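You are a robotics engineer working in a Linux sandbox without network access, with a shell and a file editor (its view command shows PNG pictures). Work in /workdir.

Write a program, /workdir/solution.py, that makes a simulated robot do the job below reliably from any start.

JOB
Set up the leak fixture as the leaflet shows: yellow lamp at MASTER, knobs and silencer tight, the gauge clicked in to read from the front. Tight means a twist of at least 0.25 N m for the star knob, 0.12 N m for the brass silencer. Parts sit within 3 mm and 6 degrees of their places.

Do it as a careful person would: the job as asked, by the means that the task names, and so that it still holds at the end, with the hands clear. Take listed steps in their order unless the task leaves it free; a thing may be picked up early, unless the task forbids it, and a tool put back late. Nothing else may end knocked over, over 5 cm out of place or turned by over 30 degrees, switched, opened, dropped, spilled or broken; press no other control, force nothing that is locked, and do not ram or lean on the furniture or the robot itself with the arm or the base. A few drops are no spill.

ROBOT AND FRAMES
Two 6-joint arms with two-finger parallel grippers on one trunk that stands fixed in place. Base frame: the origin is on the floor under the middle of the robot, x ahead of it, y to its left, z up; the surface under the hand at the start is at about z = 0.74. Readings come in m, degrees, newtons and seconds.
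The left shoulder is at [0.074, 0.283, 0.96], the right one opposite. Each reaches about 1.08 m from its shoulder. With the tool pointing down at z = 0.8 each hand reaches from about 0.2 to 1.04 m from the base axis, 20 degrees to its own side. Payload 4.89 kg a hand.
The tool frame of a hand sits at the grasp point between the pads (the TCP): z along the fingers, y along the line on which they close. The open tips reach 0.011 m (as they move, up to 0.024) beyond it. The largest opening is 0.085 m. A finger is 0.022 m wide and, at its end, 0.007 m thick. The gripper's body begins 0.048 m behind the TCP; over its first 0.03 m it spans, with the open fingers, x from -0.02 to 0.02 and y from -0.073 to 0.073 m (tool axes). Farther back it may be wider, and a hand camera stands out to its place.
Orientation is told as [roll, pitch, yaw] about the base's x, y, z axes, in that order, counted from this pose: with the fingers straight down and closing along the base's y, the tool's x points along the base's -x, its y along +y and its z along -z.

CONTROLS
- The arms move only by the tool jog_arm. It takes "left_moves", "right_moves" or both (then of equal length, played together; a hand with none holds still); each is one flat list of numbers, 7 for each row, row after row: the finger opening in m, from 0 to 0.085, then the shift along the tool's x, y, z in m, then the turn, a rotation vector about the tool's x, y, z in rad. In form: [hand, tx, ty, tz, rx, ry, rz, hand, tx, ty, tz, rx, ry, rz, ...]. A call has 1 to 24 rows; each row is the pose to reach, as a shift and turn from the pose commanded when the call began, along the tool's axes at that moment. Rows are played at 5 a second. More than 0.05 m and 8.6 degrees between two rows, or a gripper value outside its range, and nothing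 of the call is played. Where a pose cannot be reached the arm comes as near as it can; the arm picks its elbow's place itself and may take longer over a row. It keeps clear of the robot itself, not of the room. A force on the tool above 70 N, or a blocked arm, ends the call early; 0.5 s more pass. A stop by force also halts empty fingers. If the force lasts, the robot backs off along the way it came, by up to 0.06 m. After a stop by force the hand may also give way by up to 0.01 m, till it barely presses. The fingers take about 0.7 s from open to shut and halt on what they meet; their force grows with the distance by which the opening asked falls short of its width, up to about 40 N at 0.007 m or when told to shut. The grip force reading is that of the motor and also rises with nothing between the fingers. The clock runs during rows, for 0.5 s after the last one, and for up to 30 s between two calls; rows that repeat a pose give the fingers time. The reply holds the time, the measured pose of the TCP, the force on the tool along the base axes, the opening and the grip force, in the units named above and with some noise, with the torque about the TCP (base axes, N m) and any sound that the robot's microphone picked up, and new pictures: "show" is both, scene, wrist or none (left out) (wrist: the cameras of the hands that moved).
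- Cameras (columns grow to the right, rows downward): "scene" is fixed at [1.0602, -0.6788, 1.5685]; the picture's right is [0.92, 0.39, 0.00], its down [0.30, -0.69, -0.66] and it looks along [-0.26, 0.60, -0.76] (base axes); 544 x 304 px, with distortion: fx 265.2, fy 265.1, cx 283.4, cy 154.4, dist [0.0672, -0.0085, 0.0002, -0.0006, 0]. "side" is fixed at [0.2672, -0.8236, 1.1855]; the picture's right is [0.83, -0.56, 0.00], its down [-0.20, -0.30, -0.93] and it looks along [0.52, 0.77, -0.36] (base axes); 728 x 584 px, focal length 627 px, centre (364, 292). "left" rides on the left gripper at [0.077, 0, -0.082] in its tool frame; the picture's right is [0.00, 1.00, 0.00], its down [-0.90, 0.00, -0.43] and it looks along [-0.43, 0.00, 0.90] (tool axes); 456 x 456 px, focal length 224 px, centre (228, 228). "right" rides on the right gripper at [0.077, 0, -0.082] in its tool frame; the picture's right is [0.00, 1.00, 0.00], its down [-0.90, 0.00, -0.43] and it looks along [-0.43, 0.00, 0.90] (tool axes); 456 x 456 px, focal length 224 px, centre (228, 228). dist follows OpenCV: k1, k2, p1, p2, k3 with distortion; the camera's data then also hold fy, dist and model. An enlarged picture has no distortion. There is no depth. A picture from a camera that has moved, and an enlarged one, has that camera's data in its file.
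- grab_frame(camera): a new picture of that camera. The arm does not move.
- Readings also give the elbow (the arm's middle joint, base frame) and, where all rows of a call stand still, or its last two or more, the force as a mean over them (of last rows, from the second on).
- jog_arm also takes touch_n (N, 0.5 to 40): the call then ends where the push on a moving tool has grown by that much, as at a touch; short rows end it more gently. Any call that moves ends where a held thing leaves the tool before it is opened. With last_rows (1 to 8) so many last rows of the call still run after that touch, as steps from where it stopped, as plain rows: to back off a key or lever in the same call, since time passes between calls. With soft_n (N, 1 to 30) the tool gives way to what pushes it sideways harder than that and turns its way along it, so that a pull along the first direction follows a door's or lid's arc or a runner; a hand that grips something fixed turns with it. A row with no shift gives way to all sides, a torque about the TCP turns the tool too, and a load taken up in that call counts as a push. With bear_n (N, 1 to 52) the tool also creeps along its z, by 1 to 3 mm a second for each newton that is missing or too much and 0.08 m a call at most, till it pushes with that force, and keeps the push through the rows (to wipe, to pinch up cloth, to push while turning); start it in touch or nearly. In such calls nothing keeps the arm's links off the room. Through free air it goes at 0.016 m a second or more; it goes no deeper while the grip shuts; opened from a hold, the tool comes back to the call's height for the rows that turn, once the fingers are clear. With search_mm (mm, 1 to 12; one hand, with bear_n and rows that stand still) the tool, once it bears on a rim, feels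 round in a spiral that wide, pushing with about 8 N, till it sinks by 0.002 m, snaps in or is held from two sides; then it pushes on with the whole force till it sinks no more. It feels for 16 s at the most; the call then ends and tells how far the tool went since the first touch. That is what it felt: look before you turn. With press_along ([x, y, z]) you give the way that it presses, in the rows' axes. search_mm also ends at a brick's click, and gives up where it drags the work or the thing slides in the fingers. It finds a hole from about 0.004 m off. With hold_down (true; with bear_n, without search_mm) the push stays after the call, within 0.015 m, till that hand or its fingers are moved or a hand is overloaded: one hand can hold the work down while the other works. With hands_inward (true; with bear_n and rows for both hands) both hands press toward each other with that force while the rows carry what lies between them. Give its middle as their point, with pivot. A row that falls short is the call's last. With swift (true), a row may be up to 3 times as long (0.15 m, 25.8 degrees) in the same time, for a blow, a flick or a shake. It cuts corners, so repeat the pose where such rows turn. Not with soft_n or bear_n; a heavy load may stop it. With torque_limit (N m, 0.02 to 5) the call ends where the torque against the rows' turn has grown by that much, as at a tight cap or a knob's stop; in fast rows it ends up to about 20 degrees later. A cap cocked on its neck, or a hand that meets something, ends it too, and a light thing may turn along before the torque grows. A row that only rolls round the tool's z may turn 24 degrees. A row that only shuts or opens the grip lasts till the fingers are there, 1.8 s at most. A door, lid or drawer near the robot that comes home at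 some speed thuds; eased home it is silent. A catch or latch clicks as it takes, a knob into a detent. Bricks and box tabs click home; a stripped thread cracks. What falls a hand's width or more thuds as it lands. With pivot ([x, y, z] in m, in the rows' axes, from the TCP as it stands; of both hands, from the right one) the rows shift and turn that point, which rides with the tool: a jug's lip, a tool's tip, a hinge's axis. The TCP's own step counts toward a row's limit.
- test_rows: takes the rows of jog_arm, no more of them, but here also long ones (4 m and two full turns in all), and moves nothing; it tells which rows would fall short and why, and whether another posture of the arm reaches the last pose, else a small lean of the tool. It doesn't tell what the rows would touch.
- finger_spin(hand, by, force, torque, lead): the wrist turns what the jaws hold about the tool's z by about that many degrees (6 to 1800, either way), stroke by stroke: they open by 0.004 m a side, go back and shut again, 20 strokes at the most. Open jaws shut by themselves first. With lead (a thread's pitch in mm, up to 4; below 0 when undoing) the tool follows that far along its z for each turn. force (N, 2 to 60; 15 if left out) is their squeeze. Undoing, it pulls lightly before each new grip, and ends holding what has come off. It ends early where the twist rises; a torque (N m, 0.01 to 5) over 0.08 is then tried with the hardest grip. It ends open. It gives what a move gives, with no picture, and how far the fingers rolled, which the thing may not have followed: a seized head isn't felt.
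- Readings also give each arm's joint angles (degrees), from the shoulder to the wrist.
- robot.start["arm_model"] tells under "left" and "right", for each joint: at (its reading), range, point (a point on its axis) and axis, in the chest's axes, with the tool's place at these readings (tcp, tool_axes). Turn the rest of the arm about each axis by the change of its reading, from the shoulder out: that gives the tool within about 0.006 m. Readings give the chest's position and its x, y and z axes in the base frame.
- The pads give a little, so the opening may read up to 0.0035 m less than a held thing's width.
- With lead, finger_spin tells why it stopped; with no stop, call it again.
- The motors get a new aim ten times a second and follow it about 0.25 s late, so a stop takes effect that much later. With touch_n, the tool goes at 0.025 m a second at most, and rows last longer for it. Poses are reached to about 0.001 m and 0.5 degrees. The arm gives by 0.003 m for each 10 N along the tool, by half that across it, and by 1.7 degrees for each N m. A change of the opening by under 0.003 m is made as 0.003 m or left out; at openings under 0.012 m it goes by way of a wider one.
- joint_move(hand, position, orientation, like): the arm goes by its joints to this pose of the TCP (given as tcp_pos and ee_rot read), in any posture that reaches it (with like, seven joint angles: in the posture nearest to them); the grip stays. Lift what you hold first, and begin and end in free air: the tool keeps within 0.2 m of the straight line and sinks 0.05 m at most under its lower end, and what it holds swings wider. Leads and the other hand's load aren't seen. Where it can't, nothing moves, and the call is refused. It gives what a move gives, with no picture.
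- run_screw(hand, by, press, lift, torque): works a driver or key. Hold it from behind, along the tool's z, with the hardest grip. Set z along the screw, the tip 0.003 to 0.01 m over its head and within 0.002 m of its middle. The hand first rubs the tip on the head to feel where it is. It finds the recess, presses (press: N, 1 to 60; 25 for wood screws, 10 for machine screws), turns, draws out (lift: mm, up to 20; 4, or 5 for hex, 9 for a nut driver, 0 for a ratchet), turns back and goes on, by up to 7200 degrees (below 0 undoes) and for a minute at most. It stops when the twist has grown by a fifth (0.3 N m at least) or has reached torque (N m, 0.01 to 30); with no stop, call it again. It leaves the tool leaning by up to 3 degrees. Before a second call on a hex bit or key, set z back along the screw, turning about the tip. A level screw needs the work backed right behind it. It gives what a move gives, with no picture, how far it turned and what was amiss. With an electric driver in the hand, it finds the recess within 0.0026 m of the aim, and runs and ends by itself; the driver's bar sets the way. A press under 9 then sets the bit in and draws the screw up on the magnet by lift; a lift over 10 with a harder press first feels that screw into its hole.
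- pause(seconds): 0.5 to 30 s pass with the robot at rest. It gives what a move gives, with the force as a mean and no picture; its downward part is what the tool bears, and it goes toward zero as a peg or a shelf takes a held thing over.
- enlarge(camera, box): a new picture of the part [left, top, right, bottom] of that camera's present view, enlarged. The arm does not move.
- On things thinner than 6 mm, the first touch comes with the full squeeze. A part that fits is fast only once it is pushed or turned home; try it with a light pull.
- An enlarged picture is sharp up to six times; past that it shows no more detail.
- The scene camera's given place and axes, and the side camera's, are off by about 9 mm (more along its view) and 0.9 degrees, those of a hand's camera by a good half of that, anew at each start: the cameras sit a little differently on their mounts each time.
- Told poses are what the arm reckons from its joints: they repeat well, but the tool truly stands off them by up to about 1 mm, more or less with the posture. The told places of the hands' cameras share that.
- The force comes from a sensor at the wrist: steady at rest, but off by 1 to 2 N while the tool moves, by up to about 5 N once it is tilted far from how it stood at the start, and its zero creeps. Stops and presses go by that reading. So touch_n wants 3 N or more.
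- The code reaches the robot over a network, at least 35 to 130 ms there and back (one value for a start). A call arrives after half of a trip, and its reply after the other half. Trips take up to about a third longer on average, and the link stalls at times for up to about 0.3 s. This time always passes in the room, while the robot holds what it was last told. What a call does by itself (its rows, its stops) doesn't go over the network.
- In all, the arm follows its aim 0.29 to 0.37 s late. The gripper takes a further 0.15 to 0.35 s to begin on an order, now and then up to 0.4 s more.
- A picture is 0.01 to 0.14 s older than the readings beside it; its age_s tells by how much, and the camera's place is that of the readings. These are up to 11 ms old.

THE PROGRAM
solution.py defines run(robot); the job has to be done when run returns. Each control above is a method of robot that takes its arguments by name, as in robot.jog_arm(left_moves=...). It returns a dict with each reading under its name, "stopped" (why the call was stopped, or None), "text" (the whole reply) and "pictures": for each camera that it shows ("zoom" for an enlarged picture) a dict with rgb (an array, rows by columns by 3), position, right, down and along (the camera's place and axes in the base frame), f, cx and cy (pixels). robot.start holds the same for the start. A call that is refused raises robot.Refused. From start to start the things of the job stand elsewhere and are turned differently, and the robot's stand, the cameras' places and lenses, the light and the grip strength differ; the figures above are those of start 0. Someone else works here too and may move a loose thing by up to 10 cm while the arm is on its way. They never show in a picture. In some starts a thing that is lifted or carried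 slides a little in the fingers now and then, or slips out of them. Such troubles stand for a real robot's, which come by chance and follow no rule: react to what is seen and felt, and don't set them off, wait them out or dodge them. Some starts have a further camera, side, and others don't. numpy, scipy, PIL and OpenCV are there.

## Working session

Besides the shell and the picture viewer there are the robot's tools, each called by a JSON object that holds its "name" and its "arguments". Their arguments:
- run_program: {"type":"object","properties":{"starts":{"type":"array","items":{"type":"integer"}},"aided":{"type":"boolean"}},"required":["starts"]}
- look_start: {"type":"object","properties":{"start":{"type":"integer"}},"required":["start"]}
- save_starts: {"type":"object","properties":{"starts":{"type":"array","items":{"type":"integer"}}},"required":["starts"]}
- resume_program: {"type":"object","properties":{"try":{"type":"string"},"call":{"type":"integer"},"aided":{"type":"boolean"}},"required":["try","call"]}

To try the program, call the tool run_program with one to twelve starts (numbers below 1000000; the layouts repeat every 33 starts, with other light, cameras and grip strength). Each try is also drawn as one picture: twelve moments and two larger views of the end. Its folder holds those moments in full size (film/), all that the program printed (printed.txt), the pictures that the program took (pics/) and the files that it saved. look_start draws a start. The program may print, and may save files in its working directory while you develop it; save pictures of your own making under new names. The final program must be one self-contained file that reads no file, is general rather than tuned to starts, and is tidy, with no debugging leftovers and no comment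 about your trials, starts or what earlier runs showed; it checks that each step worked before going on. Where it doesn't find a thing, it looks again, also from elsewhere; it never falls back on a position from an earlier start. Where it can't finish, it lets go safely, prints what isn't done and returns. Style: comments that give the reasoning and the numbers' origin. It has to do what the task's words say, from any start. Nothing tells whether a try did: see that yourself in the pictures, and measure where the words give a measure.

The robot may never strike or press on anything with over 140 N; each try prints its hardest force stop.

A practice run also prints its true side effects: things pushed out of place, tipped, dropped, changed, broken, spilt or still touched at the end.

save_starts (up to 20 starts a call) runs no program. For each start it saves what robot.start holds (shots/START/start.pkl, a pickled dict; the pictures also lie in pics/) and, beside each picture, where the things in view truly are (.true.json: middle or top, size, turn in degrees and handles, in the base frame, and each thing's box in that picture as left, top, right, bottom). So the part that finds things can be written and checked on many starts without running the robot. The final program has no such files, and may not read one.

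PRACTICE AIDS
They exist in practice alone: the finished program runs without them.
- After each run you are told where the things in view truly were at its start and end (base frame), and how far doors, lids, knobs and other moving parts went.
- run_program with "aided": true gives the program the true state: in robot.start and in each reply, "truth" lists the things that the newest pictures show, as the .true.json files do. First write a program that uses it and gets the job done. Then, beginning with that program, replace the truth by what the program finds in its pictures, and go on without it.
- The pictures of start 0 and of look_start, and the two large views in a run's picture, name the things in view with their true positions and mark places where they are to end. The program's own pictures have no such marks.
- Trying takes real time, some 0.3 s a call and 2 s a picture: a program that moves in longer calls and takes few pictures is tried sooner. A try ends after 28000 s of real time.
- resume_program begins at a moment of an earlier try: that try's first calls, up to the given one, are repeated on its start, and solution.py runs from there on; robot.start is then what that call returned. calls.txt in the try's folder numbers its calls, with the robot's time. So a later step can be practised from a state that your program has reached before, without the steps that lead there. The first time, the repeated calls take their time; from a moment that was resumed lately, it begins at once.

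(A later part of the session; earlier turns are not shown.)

{"name": "run_program", "arguments": {"starts": [25,26,27,28,29,30]}}

```text
start 25: the program ran to its end; ended at 1235 s after 622 calls; force stops 0; side effects: none; picture: runs/049_start25/film.png
truly, at the start (base frame, m): nylon nest middle [0.604, 0.273, 0.755], turned -85.0 degrees; seal ring middle [0.727, -0.221, 0.754], turned -95.0 degrees; master marker lamp middle [0.768, -0.013, 0.753], turned -122.0 degrees; test bell middle [0.747, 0.514, 0.758], turned 80.0 degrees; nylon nest middle [0.941, 0.396, 0.755], turned 179.0 degrees; seal ring middle [0.72, -0.311, 0.754], turned -95.0 degrees; marker lamp middle [0.765, 0.166, 0.753], turned 137.0 degrees; test bell middle [0.673, 0.392, 0.758], turned -73.0 degrees; clamp bar middle [0.634, 0.109, 0.747], turned 55.0 degrees; star knob middle [0.834, -0.332, 0.752], turned 174.0 degrees; star knob middle [1.031, -0.318, 0.752], turned -72.0 degrees; pressure gauge middle [0.916, 0.493, 0.761], turned -44.0 degrees; brass silencer middle [0.816, 0.315, 0.773], turned -79.0 degrees; fittings holder middle [0.809, 0.351, 0.75], turned -79.0 degrees; seal rest middle [0.724, -0.266, 0.746], turned -95.0 degrees
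truly, at the end (base frame, m): nylon nest middle [0.889, 0.005, 0.77], turned -121.0 degrees; seal ring middle [0.89, 0.096, 0.776], turned -70.0 degrees; master marker lamp middle [0.889, 0.096, 0.787], turned -134.0 degrees; test bell middle [0.889, 0.096, 0.797], turned 31.0 degrees; nylon nest middle [0.89, 0.095, 0.77], turned 131.0 degrees; seal ring middle [0.89, 0.005, 0.776], turned -90.0 degrees; marker lamp middle [0.889, 0.005, 0.787], turned 117.0 degrees; test bell middle [0.889, 0.005, 0.797], turned -109.0 degrees; clamp bar middle [0.891, 0.05, 0.822], turned -90.0 degrees; star knob middle [0.89, -0.062, 0.841], turned -14.0 degrees; star knob middle [0.89, 0.162, 0.841], turned 115.0 degrees; pressure gauge middle [0.89, 0.225, 0.791], turned -90.0 degrees; brass silencer middle [0.89, -0.125, 0.787], turned -13.0 degrees; seal rest middle [0.724, -0.266, 0.746], turned -95.0 degrees; fittings holder middle [0.809, 0.351, 0.75], turned -79.0 degrees
ring: stopped in row 17 (right hand): the held thing left the tool; the commanded pose is now the measured one
ring: the fingers did not close on it
black lamp: stopped in row 10 (left hand): the held thing left the tool; the commanded pose is now the measured one
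The fixture is set up.

start 26: the program ran to its end; ended at 1035 s after 528 calls; force stops 0; side effects: none; picture: runs/049_start26/film.png
truly, at the start (base frame, m): nylon nest middle [1.057, 0.214, 0.755], turned -2.0 degrees; seal ring middle [0.63, -0.327, 0.754], turned -122.0 degrees; master marker lamp middle [0.787, -0.162, 0.753], turned -124.0 degrees; test bell middle [0.688, 0.203, 0.758], turned 155.0 degrees; nylon nest middle [0.889, 0.35, 0.755], turned -7.0 degrees; seal ring middle [0.582, -0.404, 0.754], turned -122.0 degrees; marker lamp middle [0.748, 0.051, 0.753], turned -164.0 degrees; test bell middle [0.519, 0.22, 0.758], turned 125.0 degrees; clamp bar middle [0.643, -0.146, 0.747], turned -135.0 degrees; star knob middle [0.815, -0.424, 0.752], turned 87.0 degrees; star knob middle [0.802, -0.349, 0.752], turned -100.0 degrees; pressure gauge middle [0.899, 0.222, 0.767], turned -22.0 degrees; brass silencer middle [0.897, 0.158, 0.773], turned -92.0 degrees; seal rest middle [0.606, -0.365, 0.746], turned -122.0 degrees; fittings holder middle [0.898, 0.194, 0.75], turned -92.0 degrees
truly, at the end (base frame, m): nylon nest middle [0.89, -0.145, 0.77], turned -14.0 degrees; seal ring middle [0.89, -0.055, 0.776], turned -64.0 degrees; master marker lamp middle [0.889, -0.055, 0.787], turned -112.0 degrees; test bell middle [0.889, -0.144, 0.797], turned 149.0 degrees; nylon nest middle [0.89, -0.055, 0.77], turned -73.0 degrees; seal ring middle [0.889, -0.144, 0.776], turned -133.0 degrees; marker lamp middle [0.889, -0.145, 0.787], turned -153.0 degrees; test bell middle [0.889, -0.055, 0.797], turned 101.0 degrees; clamp bar middle [0.89, -0.099, 0.822], turned -90.0 degrees; star knob middle [0.89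, -0.212, 0.841], turned -100.0 degrees; star knob middle [0.89, 0.012, 0.841], turned 72.0 degrees; pressure gauge middle [0.89, 0.075, 0.791], turned -90.0 degrees; brass silencer middle [0.89, -0.275, 0.787], turned -53.0 degrees; seal rest middle [0.606, -0.365, 0.746], turned -122.0 degrees
The fixture is set up.

start 27: the program ran to its end; ended at 1076 s after 547 calls; force stops 0; side effects: none; picture: runs/049_start27/film.png
truly, at the start (base frame, m): nylon nest middle [0.686, 0.279, 0.755], turned 80.0 degrees; seal ring middle [0.608, -0.349, 0.754], turned -71.0 degrees; master marker lamp middle [0.777, -0.238, 0.753], turned -79.0 degrees; test bell middle [0.814, 0.294, 0.758], turned 144.0 degrees; nylon nest middle [0.805, 0.175, 0.755], turned 87.0 degrees; seal ring middle [0.637, -0.434, 0.754], turned -71.0 degrees; marker lamp middle [0.762, -0.127, 0.753], turned -12.0 degrees; test bell middle [1.028, 0.287, 0.758], turned 85.0 degrees; clamp bar middle [0.671, 0.08, 0.747], turned 73.0 degrees; star knob middle [0.843, -0.4, 0.752], turned 154.0 degrees; star knob middle [0.97, -0.406, 0.752], turned -58.0 degrees; pressure gauge middle [0.933, 0.351, 0.761], turned 59.0 degrees; brass silencer middle [0.923, 0.177, 0.773], turned -84.0 degrees; seal rest middle [0.623, -0.392, 0.746], turned -71.0 degrees
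truly, at the end (base frame, m): nylon nest middle [0.89, -0.055, 0.77], turned 17.0 degrees; seal ring middle [0.89, -0.056, 0.776], turned -42.0 degrees; master marker lamp middle [0.889, -0.055, 0.787], turned -55.0 degrees; test bell middle [0.89, -0.056, 0.797], turned 96.0 degrees; nylon nest middle [0.89, -0.145, 0.77], turned 26.0 degrees; seal ring middle [0.89, -0.145, 0.776], turned -60.0 degrees; marker lamp middle [0.89, -0.145, 0.787], turned 7.0 degrees; test bell middle [0.889, -0.145, 0.797], turned 61.0 degrees; clamp bar middle [0.89, -0.1, 0.822], turned 90.0 degrees; star knob middle [0.89, 0.012, 0.841], turned -28.0 degrees; star knob middle [0.89, -0.212, 0.841], turned 111.0 degrees; pressure gauge middle [0.89, 0.075, 0.791], turned -90.0 degrees; brass silencer middle [0.89, -0.275, 0.787], turned -23.0 degrees; seal rest middle [0.623, -0.392, 0.746], turned -71.0 degrees
The fixture is set up.

start 28: the program ran to its end; ended at 1161 s after 578 calls; force stops 0; side effects: none; picture: runs/049_start28/film.png
truly, at the start (base frame, m): nylon nest middle [0.685, 0.437, 0.755], turned 96.0 degrees; seal ring middle [0.675, -0.196, 0.754], turned -108.0 degrees; master marker lamp middle [0.679, -0.103, 0.753], turned -18.0 degrees; test bell middle [0.785, 0.353, 0.758], turned -103.0 degrees; nylon nest middle [0.865, 0.487, 0.755], turned 62.0 degrees; seal ring middle [0.647, -0.282, 0.754], turned -108.0 degrees; marker lamp middle [0.782, 0.013, 0.753], turned 160.0 degrees; test bell middle [0.582, 0.181, 0.758], turned -149.0 degrees; clamp bar middle [0.71, 0.19, 0.747], turned -89.0 degrees; star knob middle [0.865, -0.283, 0.752], turned 177.0 degrees; star knob middle [0.901, -0.352, 0.752], turned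 -60.0 degrees; pressure gauge middle [0.953, 0.431, 0.767], turned -19.0 degrees; brass silencer middle [0.955, 0.367, 0.773], turned -89.0 degrees
truly, at the end (base frame, m): nylon nest middle [0.89, 0.005, 0.77], turned 47.0 degrees; seal ring middle [0.89, 0.096, 0.776], turned -101.0 degrees; master marker lamp middle [0.89, 0.096, 0.787], turned -23.0 degrees; test bell middle [0.89, 0.096, 0.797], turned -146.0 degrees; nylon nest middle [0.89, 0.096, 0.77], turned 8.0 degrees; seal ring middle [0.89, 0.005, 0.776], turned -116.0 degrees; marker lamp middle [0.89, 0.006, 0.787], turned 149.0 degrees; test bell middle [0.89, 0.006, 0.797], turned -161.0 degrees; clamp bar middle [0.89, 0.05, 0.822], turned -90.0 degrees; star knob middle [0.89, 0.162, 0.841], turned -10.0 degrees; star knob middle [0.89, -0.062, 0.841], turned 113.0 degrees; pressure gauge middle [0.89, 0.225, 0.791], turned -90.0 degrees; brass silencer middle [0.89, -0.125, 0.787], turned -20.0 degrees; seal rest middle [0.661, -0.239, 0.746], turned -108.0 degrees
knob: the thread did not take
The fixture is set up.

start 29: the program ran to its end; ended at 1029 s after 518 calls; force stops 0; side effects: none; picture: runs/049_start29/film.png
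truly, at the start (base frame, m): nylon nest middle [0.795, 0.344, 0.755], turned 123.0 degrees; seal ring middle [0.734, -0.331, 0.754], turned -106.0 degrees; master marker lamp middle [0.727, -0.177, 0.753], turned -40.0 degrees; test bell middle [0.988, 0.292, 0.758], turned -55.0 degrees; nylon nest middle [0.62, 0.015, 0.755], turned 143.0 degrees; seal ring middle [0.71, -0.418, 0.754], turned -106.0 degrees; marker lamp middle [0.75, -0.044, 0.753], turned 125.0 degrees; test bell middle [0.791, 0.184, 0.758], turned 134.0 degrees; clamp bar middle [0.595, -0.207, 0.747], turned 103.0 degrees; star knob middle [0.912, -0.355, 0.752], turned -47.0 degrees; star knob middle [0.839, -0.383, 0.752], turned 146.0 degrees; pressure gauge middle [0.886, 0.283, 0.767], turned -21.0 degrees; brass silencer middle [0.885, 0.219, 0.773], turned -91.0 degrees; seal rest middle [0.722, -0.374, 0.746], turned -106.0 degrees; fittings holder middle [0.885, 0.255, 0.75], turned -91.0 degrees
truly, at the end (base frame, m): nylon nest middle [0.89, -0.005, 0.77], turned 69.0 degrees; seal ring middle [0.89, -0.005, 0.776], turned -70.0 degrees; master marker lamp middle [0.889, -0.005, 0.787], turned -22.0 degrees; test bell middle [0.89, -0.005, 0.797], turned -91.0 degrees; nylon nest middle [0.89, -0.095, 0.77], turned 162.0 degrees; seal ring middle [0.89, -0.095, 0.776], turned -115.0 degrees; marker lamp middle [0.89, -0.094, 0.787], turned 143.0 degrees; test bell middle [0.89, -0.094, 0.797], turned 146.0 degrees; clamp bar middle [0.89, -0.049, 0.822], turned -90.0 degrees; star knob middle [0.89, 0.062, 0.841], turned 140.0 degrees; star knob middle [0.89, -0.162, 0.841], turned -54.0 degrees; pressure gauge middle [0.89, 0.125, 0.791], turned -90.0 degrees; brass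 silencer middle [0.89, -0.225, 0.787], turned -27.0 degrees; seal rest middle [0.722, -0.374, 0.746], turned -106.0 degrees
The fixture is set up.

start 30: the program ran to its end; ended at 1216 s after 597 calls; force stops 0; side effects: none; picture: runs/049_start30/film.png
truly, at the start (base frame, m): nylon nest middle [0.858, 0.224, 0.755], turned 63.0 degrees; seal ring middle [0.761, -0.196, 0.754], turned -89.0 degrees; master marker lamp middle [0.792, -0.057, 0.753], turned 116.0 degrees; test bell middle [0.758, 0.307, 0.758], turned -62.0 degrees; nylon nest middle [0.66, 0.19, 0.755], turned -12.0 degrees; seal ring middle [0.763, -0.286, 0.754], turned -89.0 degrees; marker lamp middle [0.769, 0.028, 0.753], turned -89.0 degrees; test bell middle [0.63, -0.019, 0.758], turned -90.0 degrees; clamp bar middle [0.606, -0.259, 0.747], turned -91.0 degrees; star knob middle [0.783, -0.357, 0.752], turned -102.0 degrees; star knob middle [0.925, -0.424, 0.752], turned -99.0 degrees; pressure gauge middle [0.828, 0.407, 0.761], turned 173.0 degrees; brass silencer middle [1.008, 0.239, 0.773], turned -88.0 degrees; seal rest middle [0.762, -0.241, 0.746], turned -89.0 degrees
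truly, at the end (base frame, m): nylon nest middle [0.89, -0.005, 0.77], turned 56.0 degrees; seal ring middle [0.89, -0.005, 0.776], turned -65.0 degrees; master marker lamp middle [0.891, -0.005, 0.787], turned 128.0 degrees; test bell middle [0.891, -0.004, 0.797], turned -104.0 degrees; nylon nest middle [0.89, -0.095, 0.77], turned -55.0 degrees; seal ring middle [0.89, -0.095, 0.776], turned -36.0 degrees; marker lamp middle [0.891, -0.095, 0.787], turned -77.0 degrees; test bell middle [0.891, -0.094, 0.797], turned -84.0 degrees; clamp bar middle [0.89, -0.049, 0.822], turned -90.0 degrees; star knob middle [0.89, 0.062, 0.841], turned 97.0 degrees; star knob middle [0.89, -0.162, 0.841], turned 72.0 degrees; pressure gauge middle [0.89, 0.125, 0.791], turned -90.0 degrees; brass silencer middle [0.89, -0.225, 0.787], turned -18.0 degrees; seal rest middle [0.762, -0.241, 0.746], turned -89.0 degrees
nest: it is not where it was seen
The fixture is set up.
```

View /workdir/runs/049_start25/film.png

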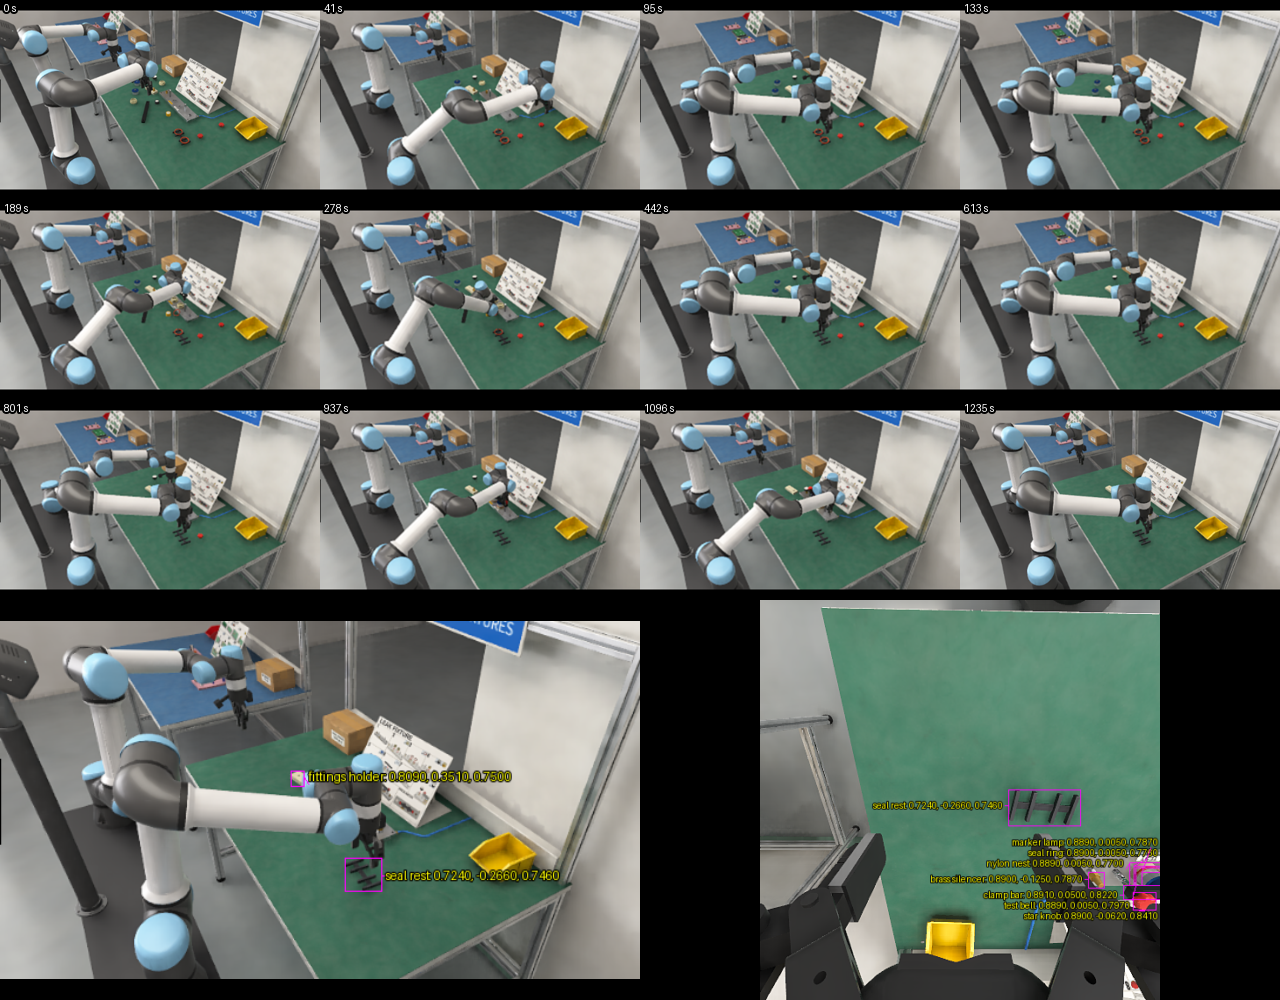

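```bash
cd /workdir; md5sum solution.py; ls runs/049_start25 runs/049_start25/film; ls runs/049_start25/pics | tail -6; ls runs | sed 's/.*start//' | sort -n | uniq | tr '\n' ' '; ls shots | sort -n | tr '\n' ' '
```

```text
98bce4b0b8fcfba262e1d568c57c956d  solution.py
runs/049_start25:
calls.txt
film
film.png
pics
printed.txt
solution.py

runs/049_start25/film:
00_0s.png
01_41s.png
02_95s.png
03_133s.png
04_189s.png
05_278s.png
06_442s.png
07_613s.png
08_801s.png
09_937s.png
10_1096s.png
11_1235s.png
596_zoom.json
596_zoom.png
599_zoom.json
599_zoom.png
675_zoom.json
675_zoom.png
0 1 2 3 4 5 6 7 8 9 10 11 12 13 14 15 16 17 18 19 20 21 22 23 24 25 26 27 28 29 30 33 35 36 37 49 66 67 0 1 2 3 4 5 6 7 8 9 10 11 12 13 14 15 16 17 18 19 
```

{"name": "run_program", "arguments": {"starts": [31,32,56,105,212,340]}}

```text
start 31: the program ran to its end; ended at 1098 s after 576 calls; force stops 0; side effects: none; picture: runs/050_start31/film.png
truly, at the start (base frame, m): nylon nest middle [0.902, 0.271, 0.755], turned 123.0 degrees; seal ring middle [0.726, -0.311, 0.754], turned -109.0 degrees; master marker lamp middle [0.771, -0.176, 0.753], turned -56.0 degrees; test bell middle [0.666, 0.345, 0.758], turned 12.0 degrees; nylon nest middle [0.909, 0.421, 0.755], turned 20.0 degrees; seal ring middle [0.696, -0.396, 0.754], turned -109.0 degrees; marker lamp middle [0.774, 0.014, 0.753], turned -85.0 degrees; test bell middle [0.715, 0.174, 0.758], turned 80.0 degrees; clamp bar middle [0.679, -0.084, 0.747], turned 165.0 degrees; star knob middle [0.844, -0.394, 0.752], turned -90.0 degrees; star knob middle [0.871, -0.317, 0.752], turned -112.0 degrees; pressure gauge middle [0.776, 0.317, 0.761], turned -132.0 degrees; brass silencer middle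 [0.795, 0.108, 0.773], turned -96.0 degrees; seal rest middle [0.711, -0.354, 0.746], turned -109.0 degrees
truly, at the end (base frame, m): nylon nest middle [0.89, -0.095, 0.77], turned 93.0 degrees; seal ring middle [0.89, -0.004, 0.776], turned -67.0 degrees; master marker lamp middle [0.89, -0.005, 0.787], turned -32.0 degrees; test bell middle [0.89, -0.005, 0.797], turned -33.0 degrees; nylon nest middle [0.89, -0.005, 0.77], turned -39.0 degrees; seal ring middle [0.889, -0.095, 0.776], turned -94.0 degrees; marker lamp middle [0.889, -0.095, 0.787], turned -73.0 degrees; test bell middle [0.889, -0.095, 0.797], turned 74.0 degrees; clamp bar middle [0.89, -0.05, 0.822], turned -90.0 degrees; star knob middle [0.89, -0.162, 0.841], turned 72.0 degrees; star knob middle [0.89, 0.062, 0.841], turned 72.0 degrees; pressure gauge middle [0.89, 0.125, 0.791], turned -90.0 degrees; brass silencer middle [0.89, -0.225, 0.787], turned -12.0 degrees; seal rest middle [0.711, -0.354, 0.746], turned -109.0 degrees
The fixture is set up.

start 32: the program ran to its end; ended at 1070 s after 546 calls; force stops 0; side effects: none; picture: runs/050_start32/film.png
truly, at the start (base frame, m): nylon nest middle [0.784, 0.358, 0.755], turned -80.0 degrees; seal ring middle [0.645, -0.187, 0.754], turned -89.0 degrees; master marker lamp middle [0.784, 0.023, 0.753], turned -159.0 degrees; test bell middle [1.109, 0.354, 0.758], turned 150.0 degrees; nylon nest middle [0.661, 0.406, 0.755], turned -68.0 degrees; seal ring middle [0.646, -0.277, 0.754], turned -89.0 degrees; marker lamp middle [0.759, 0.195, 0.753], turned -46.0 degrees; test bell middle [0.747, 0.516, 0.758], turned -165.0 degrees; clamp bar middle [0.583, 0.022, 0.747], turned -101.0 degrees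; star knob middle [0.716, -0.281, 0.752], turned -89.0 degrees; star knob middle [0.936, -0.315, 0.752], turned -110.0 degrees; pressure gauge middle [0.896, 0.409, 0.767], turned -7.0 degrees; brass silencer middle [0.91, 0.347, 0.773], turned -77.0 degrees; seal rest middle [0.646, -0.232, 0.746], turned -89.0 degrees
truly, at the end (base frame, m): nylon nest middle [0.89, 0.005, 0.77], turned -123.0 degrees; seal ring middle [0.89, 0.094, 0.776], turned -62.0 degrees; master marker lamp middle [0.89, 0.094, 0.787], turned -177.0 degrees; test bell middle [0.889, 0.005, 0.797], turned 138.0 degrees; nylon nest middle [0.89, 0.094, 0.77], turned -121.0 degrees; seal ring middle [0.89, 0.005, 0.776], turned -96.0 degrees; marker lamp middle [0.89, 0.004, 0.787], turned -70.0 degrees; test bell middle [0.889, 0.095, 0.797], turned 148.0 degrees; clamp bar middle [0.89, 0.05, 0.822], turned -90.0 degrees; star knob middle [0.89, 0.162, 0.841], turned 94.0 degrees; star knob middle [0.89, -0.062, 0.841], turned 58.0 degrees; pressure gauge middle [0.89, 0.225, 0.791], turned -89.0 degrees; brass silencer middle [0.89, -0.125, 0.787], turned -19.0 degrees; seal rest middle [0.646, -0.232, 0.746], turned -89.0 degrees; fittings holder middle [0.902, 0.382, 0.75], turned -77.0 degrees
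The fixture is set up.

start 56: the program ran to its end; ended at 1093 s after 558 calls; force stops 0; side effects: none; picture: runs/050_start56/film.png
truly, at the start (base frame, m): nylon nest middle [0.56, 0.19, 0.755], turned 102.0 degrees; seal ring middle [0.649, -0.234, 0.754], turned -62.0 degrees; master marker lamp middle [0.783, -0.07, 0.753], turned 31.0 degrees; test bell middle [1.105, 0.259, 0.758], turned -50.0 degrees; nylon nest middle [0.698, 0.396, 0.755], turned 137.0 degrees; seal ring middle [0.691, -0.314, 0.754], turned -62.0 degrees; marker lamp middle [0.789, 0.046, 0.753], turned 78.0 degrees; test bell middle [0.739, 0.261, 0.758], turned -13.0 degrees; clamp bar middle [0.675, -0.052, 0.747], turned 69.0 degrees; star knob middle [0.819, -0.325, 0.752], turned 2.0 degrees; star knob middle [0.915, -0.454, 0.752], turned 1.0 degrees; pressure gauge middle [0.784, 0.413, 0.761], turned 126.0 degrees; brass silencer middle [0.86, 0.222, 0.773], turned -94.0 degrees; fittings holder middle [0.863, 0.258, 0.75], turned -94.0 degrees; seal rest middle [0.67, -0.274, 0.746], turned -62.0 degrees
truly, at the end (base frame, m): nylon nest middle [0.89, -0.095, 0.77], turned 101.0 degrees; seal ring middle [0.89, -0.005, 0.776], turned -47.0 degrees; master marker lamp middle [0.89, -0.006, 0.787], turned 42.0 degrees; test bell middle [0.891, -0.095, 0.797], turned -68.0 degrees; nylon nest middle [0.89, -0.005, 0.77], turned 76.0 degrees; seal ring middle [0.89, -0.095, 0.776], turned -35.0 degrees; marker lamp middle [0.89, -0.096, 0.787], turned 90.0 degrees; test bell middle [0.89, -0.004, 0.797], turned -49.0 degrees; clamp bar middle [0.891, -0.05, 0.822], turned 90.0 degrees; star knob middle [0.89, 0.062, 0.841], turned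 175.0 degrees; star knob middle [0.89, -0.162, 0.841], turned 114.0 degrees; pressure gauge middle [0.89, 0.125, 0.791], turned -90.0 degrees; brass silencer middle [0.89, -0.225, 0.787], turned -28.0 degrees; seal rest middle [0.67, -0.274, 0.746], turned -62.0 degrees; fittings holder middle [0.863, 0.258, 0.75], turned -94.0 degrees
knob: the thread did not take
The fixture is set up.

start 105: the program ran to its end; ended at 1086 s after 584 calls; force stops 0; side effects: none; picture: runs/050_start105/film.png
truly, at the start (base frame, m): nylon nest middle [0.639, 0.296, 0.755], turned -146.0 degrees; seal ring middle [0.722, -0.288, 0.754], turned -90.0 degrees; master marker lamp middle [0.811, -0.148, 0.753], turned 5.0 degrees; test bell middle [0.778, 0.286, 0.758], turned -140.0 degrees; nylon nest middle [0.753, 0.187, 0.755], turned -126.0 degrees; seal ring middle [0.722, -0.378, 0.754], turned -90.0 degrees; marker lamp middle [0.754, 0.102, 0.753], turned -115.0 degrees; test bell middle [0.629, 0.103, 0.758], turned -154.0 degrees; clamp bar middle [0.716, -0.105, 0.747], turned -70.0 degrees; star knob middle [0.895, -0.334, 0.752], turned -50.0 degrees; star knob middle [0.949, -0.402, 0.752], turned 134.0 degrees; pressure gauge middle [0.891, 0.298, 0.767], turned 8.0 degrees; brass silencer middle [0.921, 0.242, 0.773], turned -62.0 degrees; fittings holder middle [0.904, 0.274, 0.75], turned -62.0 degrees; seal rest middle [0.722, -0.333, 0.746], turned -90.0 degrees
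truly, at the end (base frame, m): nylon nest middle [0.89, -0.005, 0.77], turned -160.0 degrees; seal ring middle [0.889, -0.004, 0.776], turned -66.0 degrees; master marker lamp middle [0.89, -0.005, 0.787], turned 30.0 degrees; test bell middle [0.89, -0.004, 0.797], turned -176.0 degrees; nylon nest middle [0.89, -0.095, 0.77], turned -108.0 degrees; seal ring middle [0.89, -0.095, 0.776], turned -32.0 degrees; marker lamp middle [0.891, -0.095, 0.787], turned -109.0 degrees; test bell middle [0.891, -0.095, 0.797], turned -154.0 degrees; clamp bar middle [0.89, -0.051, 0.822], turned 90.0 degrees; star knob middle [0.89, 0.062, 0.841], turned 137.0 degrees; star knob middle [0.89, -0.162, 0.841], turned -59.0 degrees; pressure gauge middle [0.89, 0.125, 0.791], turned -90.0 degrees; brass silencer middle [0.89, -0.225, 0.787], turned 48.0 degrees; seal rest middle [0.722, -0.333, 0.746], turned -90.0 degrees
nest: it is not where it was seen
nest: stopped in row 6 (right hand): the held thing left the tool; the commanded pose is now the measured one
silencer: the thread did not take
The fixture is set up.

start 212: the program ran to its end; ended at 1240 s after 623 calls; force stops 0; side effects: none; picture: runs/050_start212/film.png
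truly, at the start (base frame, m): nylon nest middle [0.742, 0.21, 0.755], turned -109.0 degrees; seal ring middle [0.68, -0.291, 0.754], turned -113.0 degrees; master marker lamp middle [0.787, -0.121, 0.753], turned -93.0 degrees; test bell middle [0.792, 0.397, 0.758], turned 79.0 degrees; nylon nest middle [0.595, 0.295, 0.755], turned 31.0 degrees; seal ring middle [0.645, -0.374, 0.754], turned -113.0 degrees; marker lamp middle [0.759, -0.013, 0.753], turned 73.0 degrees; test bell middle [1.071, 0.263, 0.758], turned -80.0 degrees; clamp bar middle [0.651, -0.085, 0.747], turned 66.0 degrees; star knob middle [0.87, -0.292, 0.752], turned -65.0 degrees; star knob middle [0.785, -0.266, 0.752], turned -91.0 degrees; pressure gauge middle [1.015, 0.446, 0.761], turned -29.0 degrees; brass silencer middle [0.938, 0.273, 0.773], turned -63.0 degrees; seal rest middle [0.663, -0.332, 0.746], turned -113.0 degrees
truly, at the end (base frame, m): nylon nest middle [0.89, -0.045, 0.77], turned -98.0 degrees; seal ring middle [0.889, 0.045, 0.776], turned -75.0 degrees; master marker lamp middle [0.89, 0.045, 0.787], turned -105.0 degrees; test bell middle [0.89, 0.045, 0.797], turned 34.0 degrees; nylon nest middle [0.89, 0.045, 0.77], turned -22.0 degrees; seal ring middle [0.89, -0.045, 0.776], turned -143.0 degrees; marker lamp middle [0.89, -0.046, 0.787], turned 97.0 degrees; test bell middle [0.89, -0.045, 0.797], turned -68.0 degrees; clamp bar middle [0.89, 0.0, 0.822], turned 90.0 degrees; star knob middle [0.89, -0.112, 0.841], turned 52.0 degrees; star knob middle [0.89, 0.112, 0.841], turned 106.0 degrees; pressure gauge middle [0.89, 0.175, 0.791], turned -90.0 degrees; brass silencer middle [0.89, -0.175, 0.787], turned 3.0 degrees; seal rest middle [0.663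, -0.332, 0.746], turned -113.0 degrees
nest: stopped in row 16 (left hand): the held thing left the tool; the commanded pose is now the measured one
bell: stopped in row 12 (left hand): the held thing left the tool; the commanded pose is now the measured one
knob: the thread did not take
The fixture is set up.

start 340: the program ran to its end; ended at 1120 s after 571 calls; force stops 0; side effects: none; picture: runs/050_start340/film.png
truly, at the start (base frame, m): nylon nest middle [0.74, 0.194, 0.755], turned 119.0 degrees; seal ring middle [0.635, -0.135, 0.754], turned -73.0 degrees; master marker lamp middle [0.784, -0.093, 0.753], turned 47.0 degrees; test bell middle [1.068, 0.314, 0.758], turned -102.0 degrees; nylon nest middle [0.612, 0.382, 0.755], turned 34.0 degrees; seal ring middle [0.661, -0.221, 0.754], turned -73.0 degrees; marker lamp middle [0.763, 0.078, 0.753], turned -109.0 degrees; test bell middle [0.788, 0.484, 0.758], turned 4.0 degrees; clamp bar middle [0.631, 0.115, 0.747], turned -106.0 degrees; star knob middle [0.755, -0.283, 0.752], turned 114.0 degrees; star knob middle [0.914, -0.376, 0.752], turned 48.0 degrees; pressure gauge middle [0.922, 0.389, 0.767], turned -27.0 degrees; brass silencer middle [0.914, 0.325, 0.773], turned -97.0 degrees; seal rest middle [0.648, -0.178, 0.746], turned -73.0 degrees
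truly, at the end (base frame, m): nylon nest middle [0.89, 0.005, 0.77], turned 88.0 degrees; seal ring middle [0.891, 0.095, 0.776], turned -55.0 degrees; master marker lamp middle [0.891, 0.096, 0.787], turned 35.0 degrees; test bell middle [0.89, 0.006, 0.797], turned -114.0 degrees; nylon nest middle [0.89, 0.095, 0.77], turned -18.0 degrees; seal ring middle [0.89, 0.005, 0.776], turned -59.0 degrees; marker lamp middle [0.89, 0.006, 0.787], turned -121.0 degrees; test bell middle [0.891, 0.096, 0.797], turned -44.0 degrees; clamp bar middle [0.89, 0.049, 0.822], turned -90.0 degrees; star knob middle [0.89, 0.162, 0.841], turned -60.0 degrees; star knob middle [0.89, -0.062, 0.841], turned -146.0 degrees; pressure gauge middle [0.89, 0.225, 0.791], turned -89.0 degrees; brass silencer middle [0.89, -0.125, 0.787], turned -35.0 degrees; seal rest middle [0.648, -0.178, 0.746], turned -73.0 degrees; fittings holder middle [0.919, 0.361, 0.75], turned -97.0 degrees
The fixture is set up.
```

```bash
cd /workdir; md5sum solution.py runs/049_*/solution.py runs/050_*/solution.py | cut -c1-32 | sort | uniq -c; python3 - <<'P'
import glob, cv2, numpy as np, os
rows=[]
for r in sorted(glob.glob('runs/049_*')+glob.glob('runs/050_*')):
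    ps=sorted(glob.glob(r+'/pics/*.png'))
    print(r, len(ps), [os.path.basename(p) for p in ps[:12]], [os.path.basename(p) for p in ps[-5:]])
P
```

```text
     13 98bce4b0b8fcfba262e1d568c57c956d
runs/049_start25 120 ['000_left.png', '000_right.png', '000_scene.png', '000_side.png', '002_left.png', '005_right.png', '007_left.png', '009_left.png', '012_left.png', '015_left.png', '017_left.png', '020_left.png'] ['587_zoom.png', '589_zoom.png', '596_zoom.png', '599_zoom.png', '675_zoom.png']
runs/049_start26 91 ['000_left.png', '000_right.png', '000_scene.png', '000_side.png', '002_left.png', '004_right.png', '007_left.png', '009_left.png', '011_left.png', '014_left.png', '016_left.png', '019_left.png'] ['489_zoom.png', '491_zoom.png', '500_zoom.png', '502_zoom.png', '578_zoom.png']
runs/049_start27 92 ['000_left.png', '000_right.png', '000_scene.png', '000_side.png', '002_left.png', '005_right.png', '007_left.png', '009_left.png', '012_left.png', '015_left.png', '017_left.png', '020_left.png'] ['507_zoom.png', '509_zoom.png', '519_zoom.png', '521_zoom.png', '599_zoom.png']
runs/049_start28 101 ['000_left.png', '000_right.png', '000_scene.png', '000_side.png', '002_left.png', '005_right.png', '007_left.png', '010_left.png', '012_left.png', '015_left.png', '017_left.png', '020_left.png'] ['551_zoom.png', '553_zoom.png', '560_zoom.png', '562_zoom.png', '630_zoom.png']
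runs/049_start29 90 ['000_left.png', '000_right.png', '000_scene.png', '000_side.png', '002_left.png', '004_right.png', '007_left.png', '009_left.png', '012_left.png', '015_left.png', '017_left.png', '020_left.png'] ['485_left.png', '486_zoom.png', '491_zoom.png', '500_zoom.png', '568_zoom.png']
runs/049_start30 107 ['000_left.png', '000_right.png', '000_scene.png', '000_side.png', '002_left.png', '005_right.png', '007_left.png', '010_left.png', '012_left.png', '015_left.png', '017_left.png', '020_left.png'] ['561_right.png', '562_zoom.png', '564_zoom.png', '573_zoom.png', '649_zoom.png']
runs/050_start105 105 ['000_left.png', '000_right.png', '000_scene.png', '000_side.png', '002_left.png', '004_right.png', '007_left.png', '009_left.png', '011_left.png', '014_left.png', '016_left.png', '019_left.png'] ['547_zoom.png', '549_zoom.png', '557_zoom.png', '559_zoom.png', '636_zoom.png']
runs/050_start212 115 ['000_left.png', '000_right.png', '000_scene.png', '000_side.png', '002_left.png', '005_right.png', '007_left.png', '010_left.png', '012_left.png', '015_left.png', '017_left.png', '020_left.png'] ['587_zoom.png', '589_zoom.png', '597_zoom.png', '599_zoom.png', '676_zoom.png']
runs/050_start31 100 ['000_left.png', '000_right.png', '000_scene.png', '000_side.png', '002_left.png', '005_right.png', '007_left.png', '009_left.png', '012_left.png', '015_left.png', '017_left.png', '020_left.png'] ['540_right.png', '541_zoom.png', '543_zoom.png', '551_zoom.png', '628_zoom.png']
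runs/050_start32 95 ['000_left.png', '000_right.png', '000_scene.png', '000_side.png', '002_left.png', '004_right.png', '007_left.png', '009_left.png', '011_left.png', '014_left.png', '016_left.png', '019_left.png'] ['508_right.png', '509_zoom.png', '511_zoom.png', '518_zoom.png', '595_zoom.png']
runs/050_start340 97 ['000_left.png', '000_right.png', '000_scene.png', '000_side.png', '002_left.png', '005_right.png', '007_left.png', '010_left.png', '012_left.png', '015_left.png', '017_left.png', '020_left.png'] ['535_zoom.png', '538_zoom.png', '545_zoom.png', '547_zoom.png', '623_zoom.png']
runs/050_start56 95 ['000_left.png', '000_right.png', '000_scene.png', '000_side.png', '002_left.png', '005_right.png', '007_left.png', '009_left.png', '012_left.png', '015_left.png', '017_left.png', '020_left.png'] ['525_zoom.png', '527_zoom.png', '536_zoom.png', '538_zoom.png', '611_zoom.png']
```

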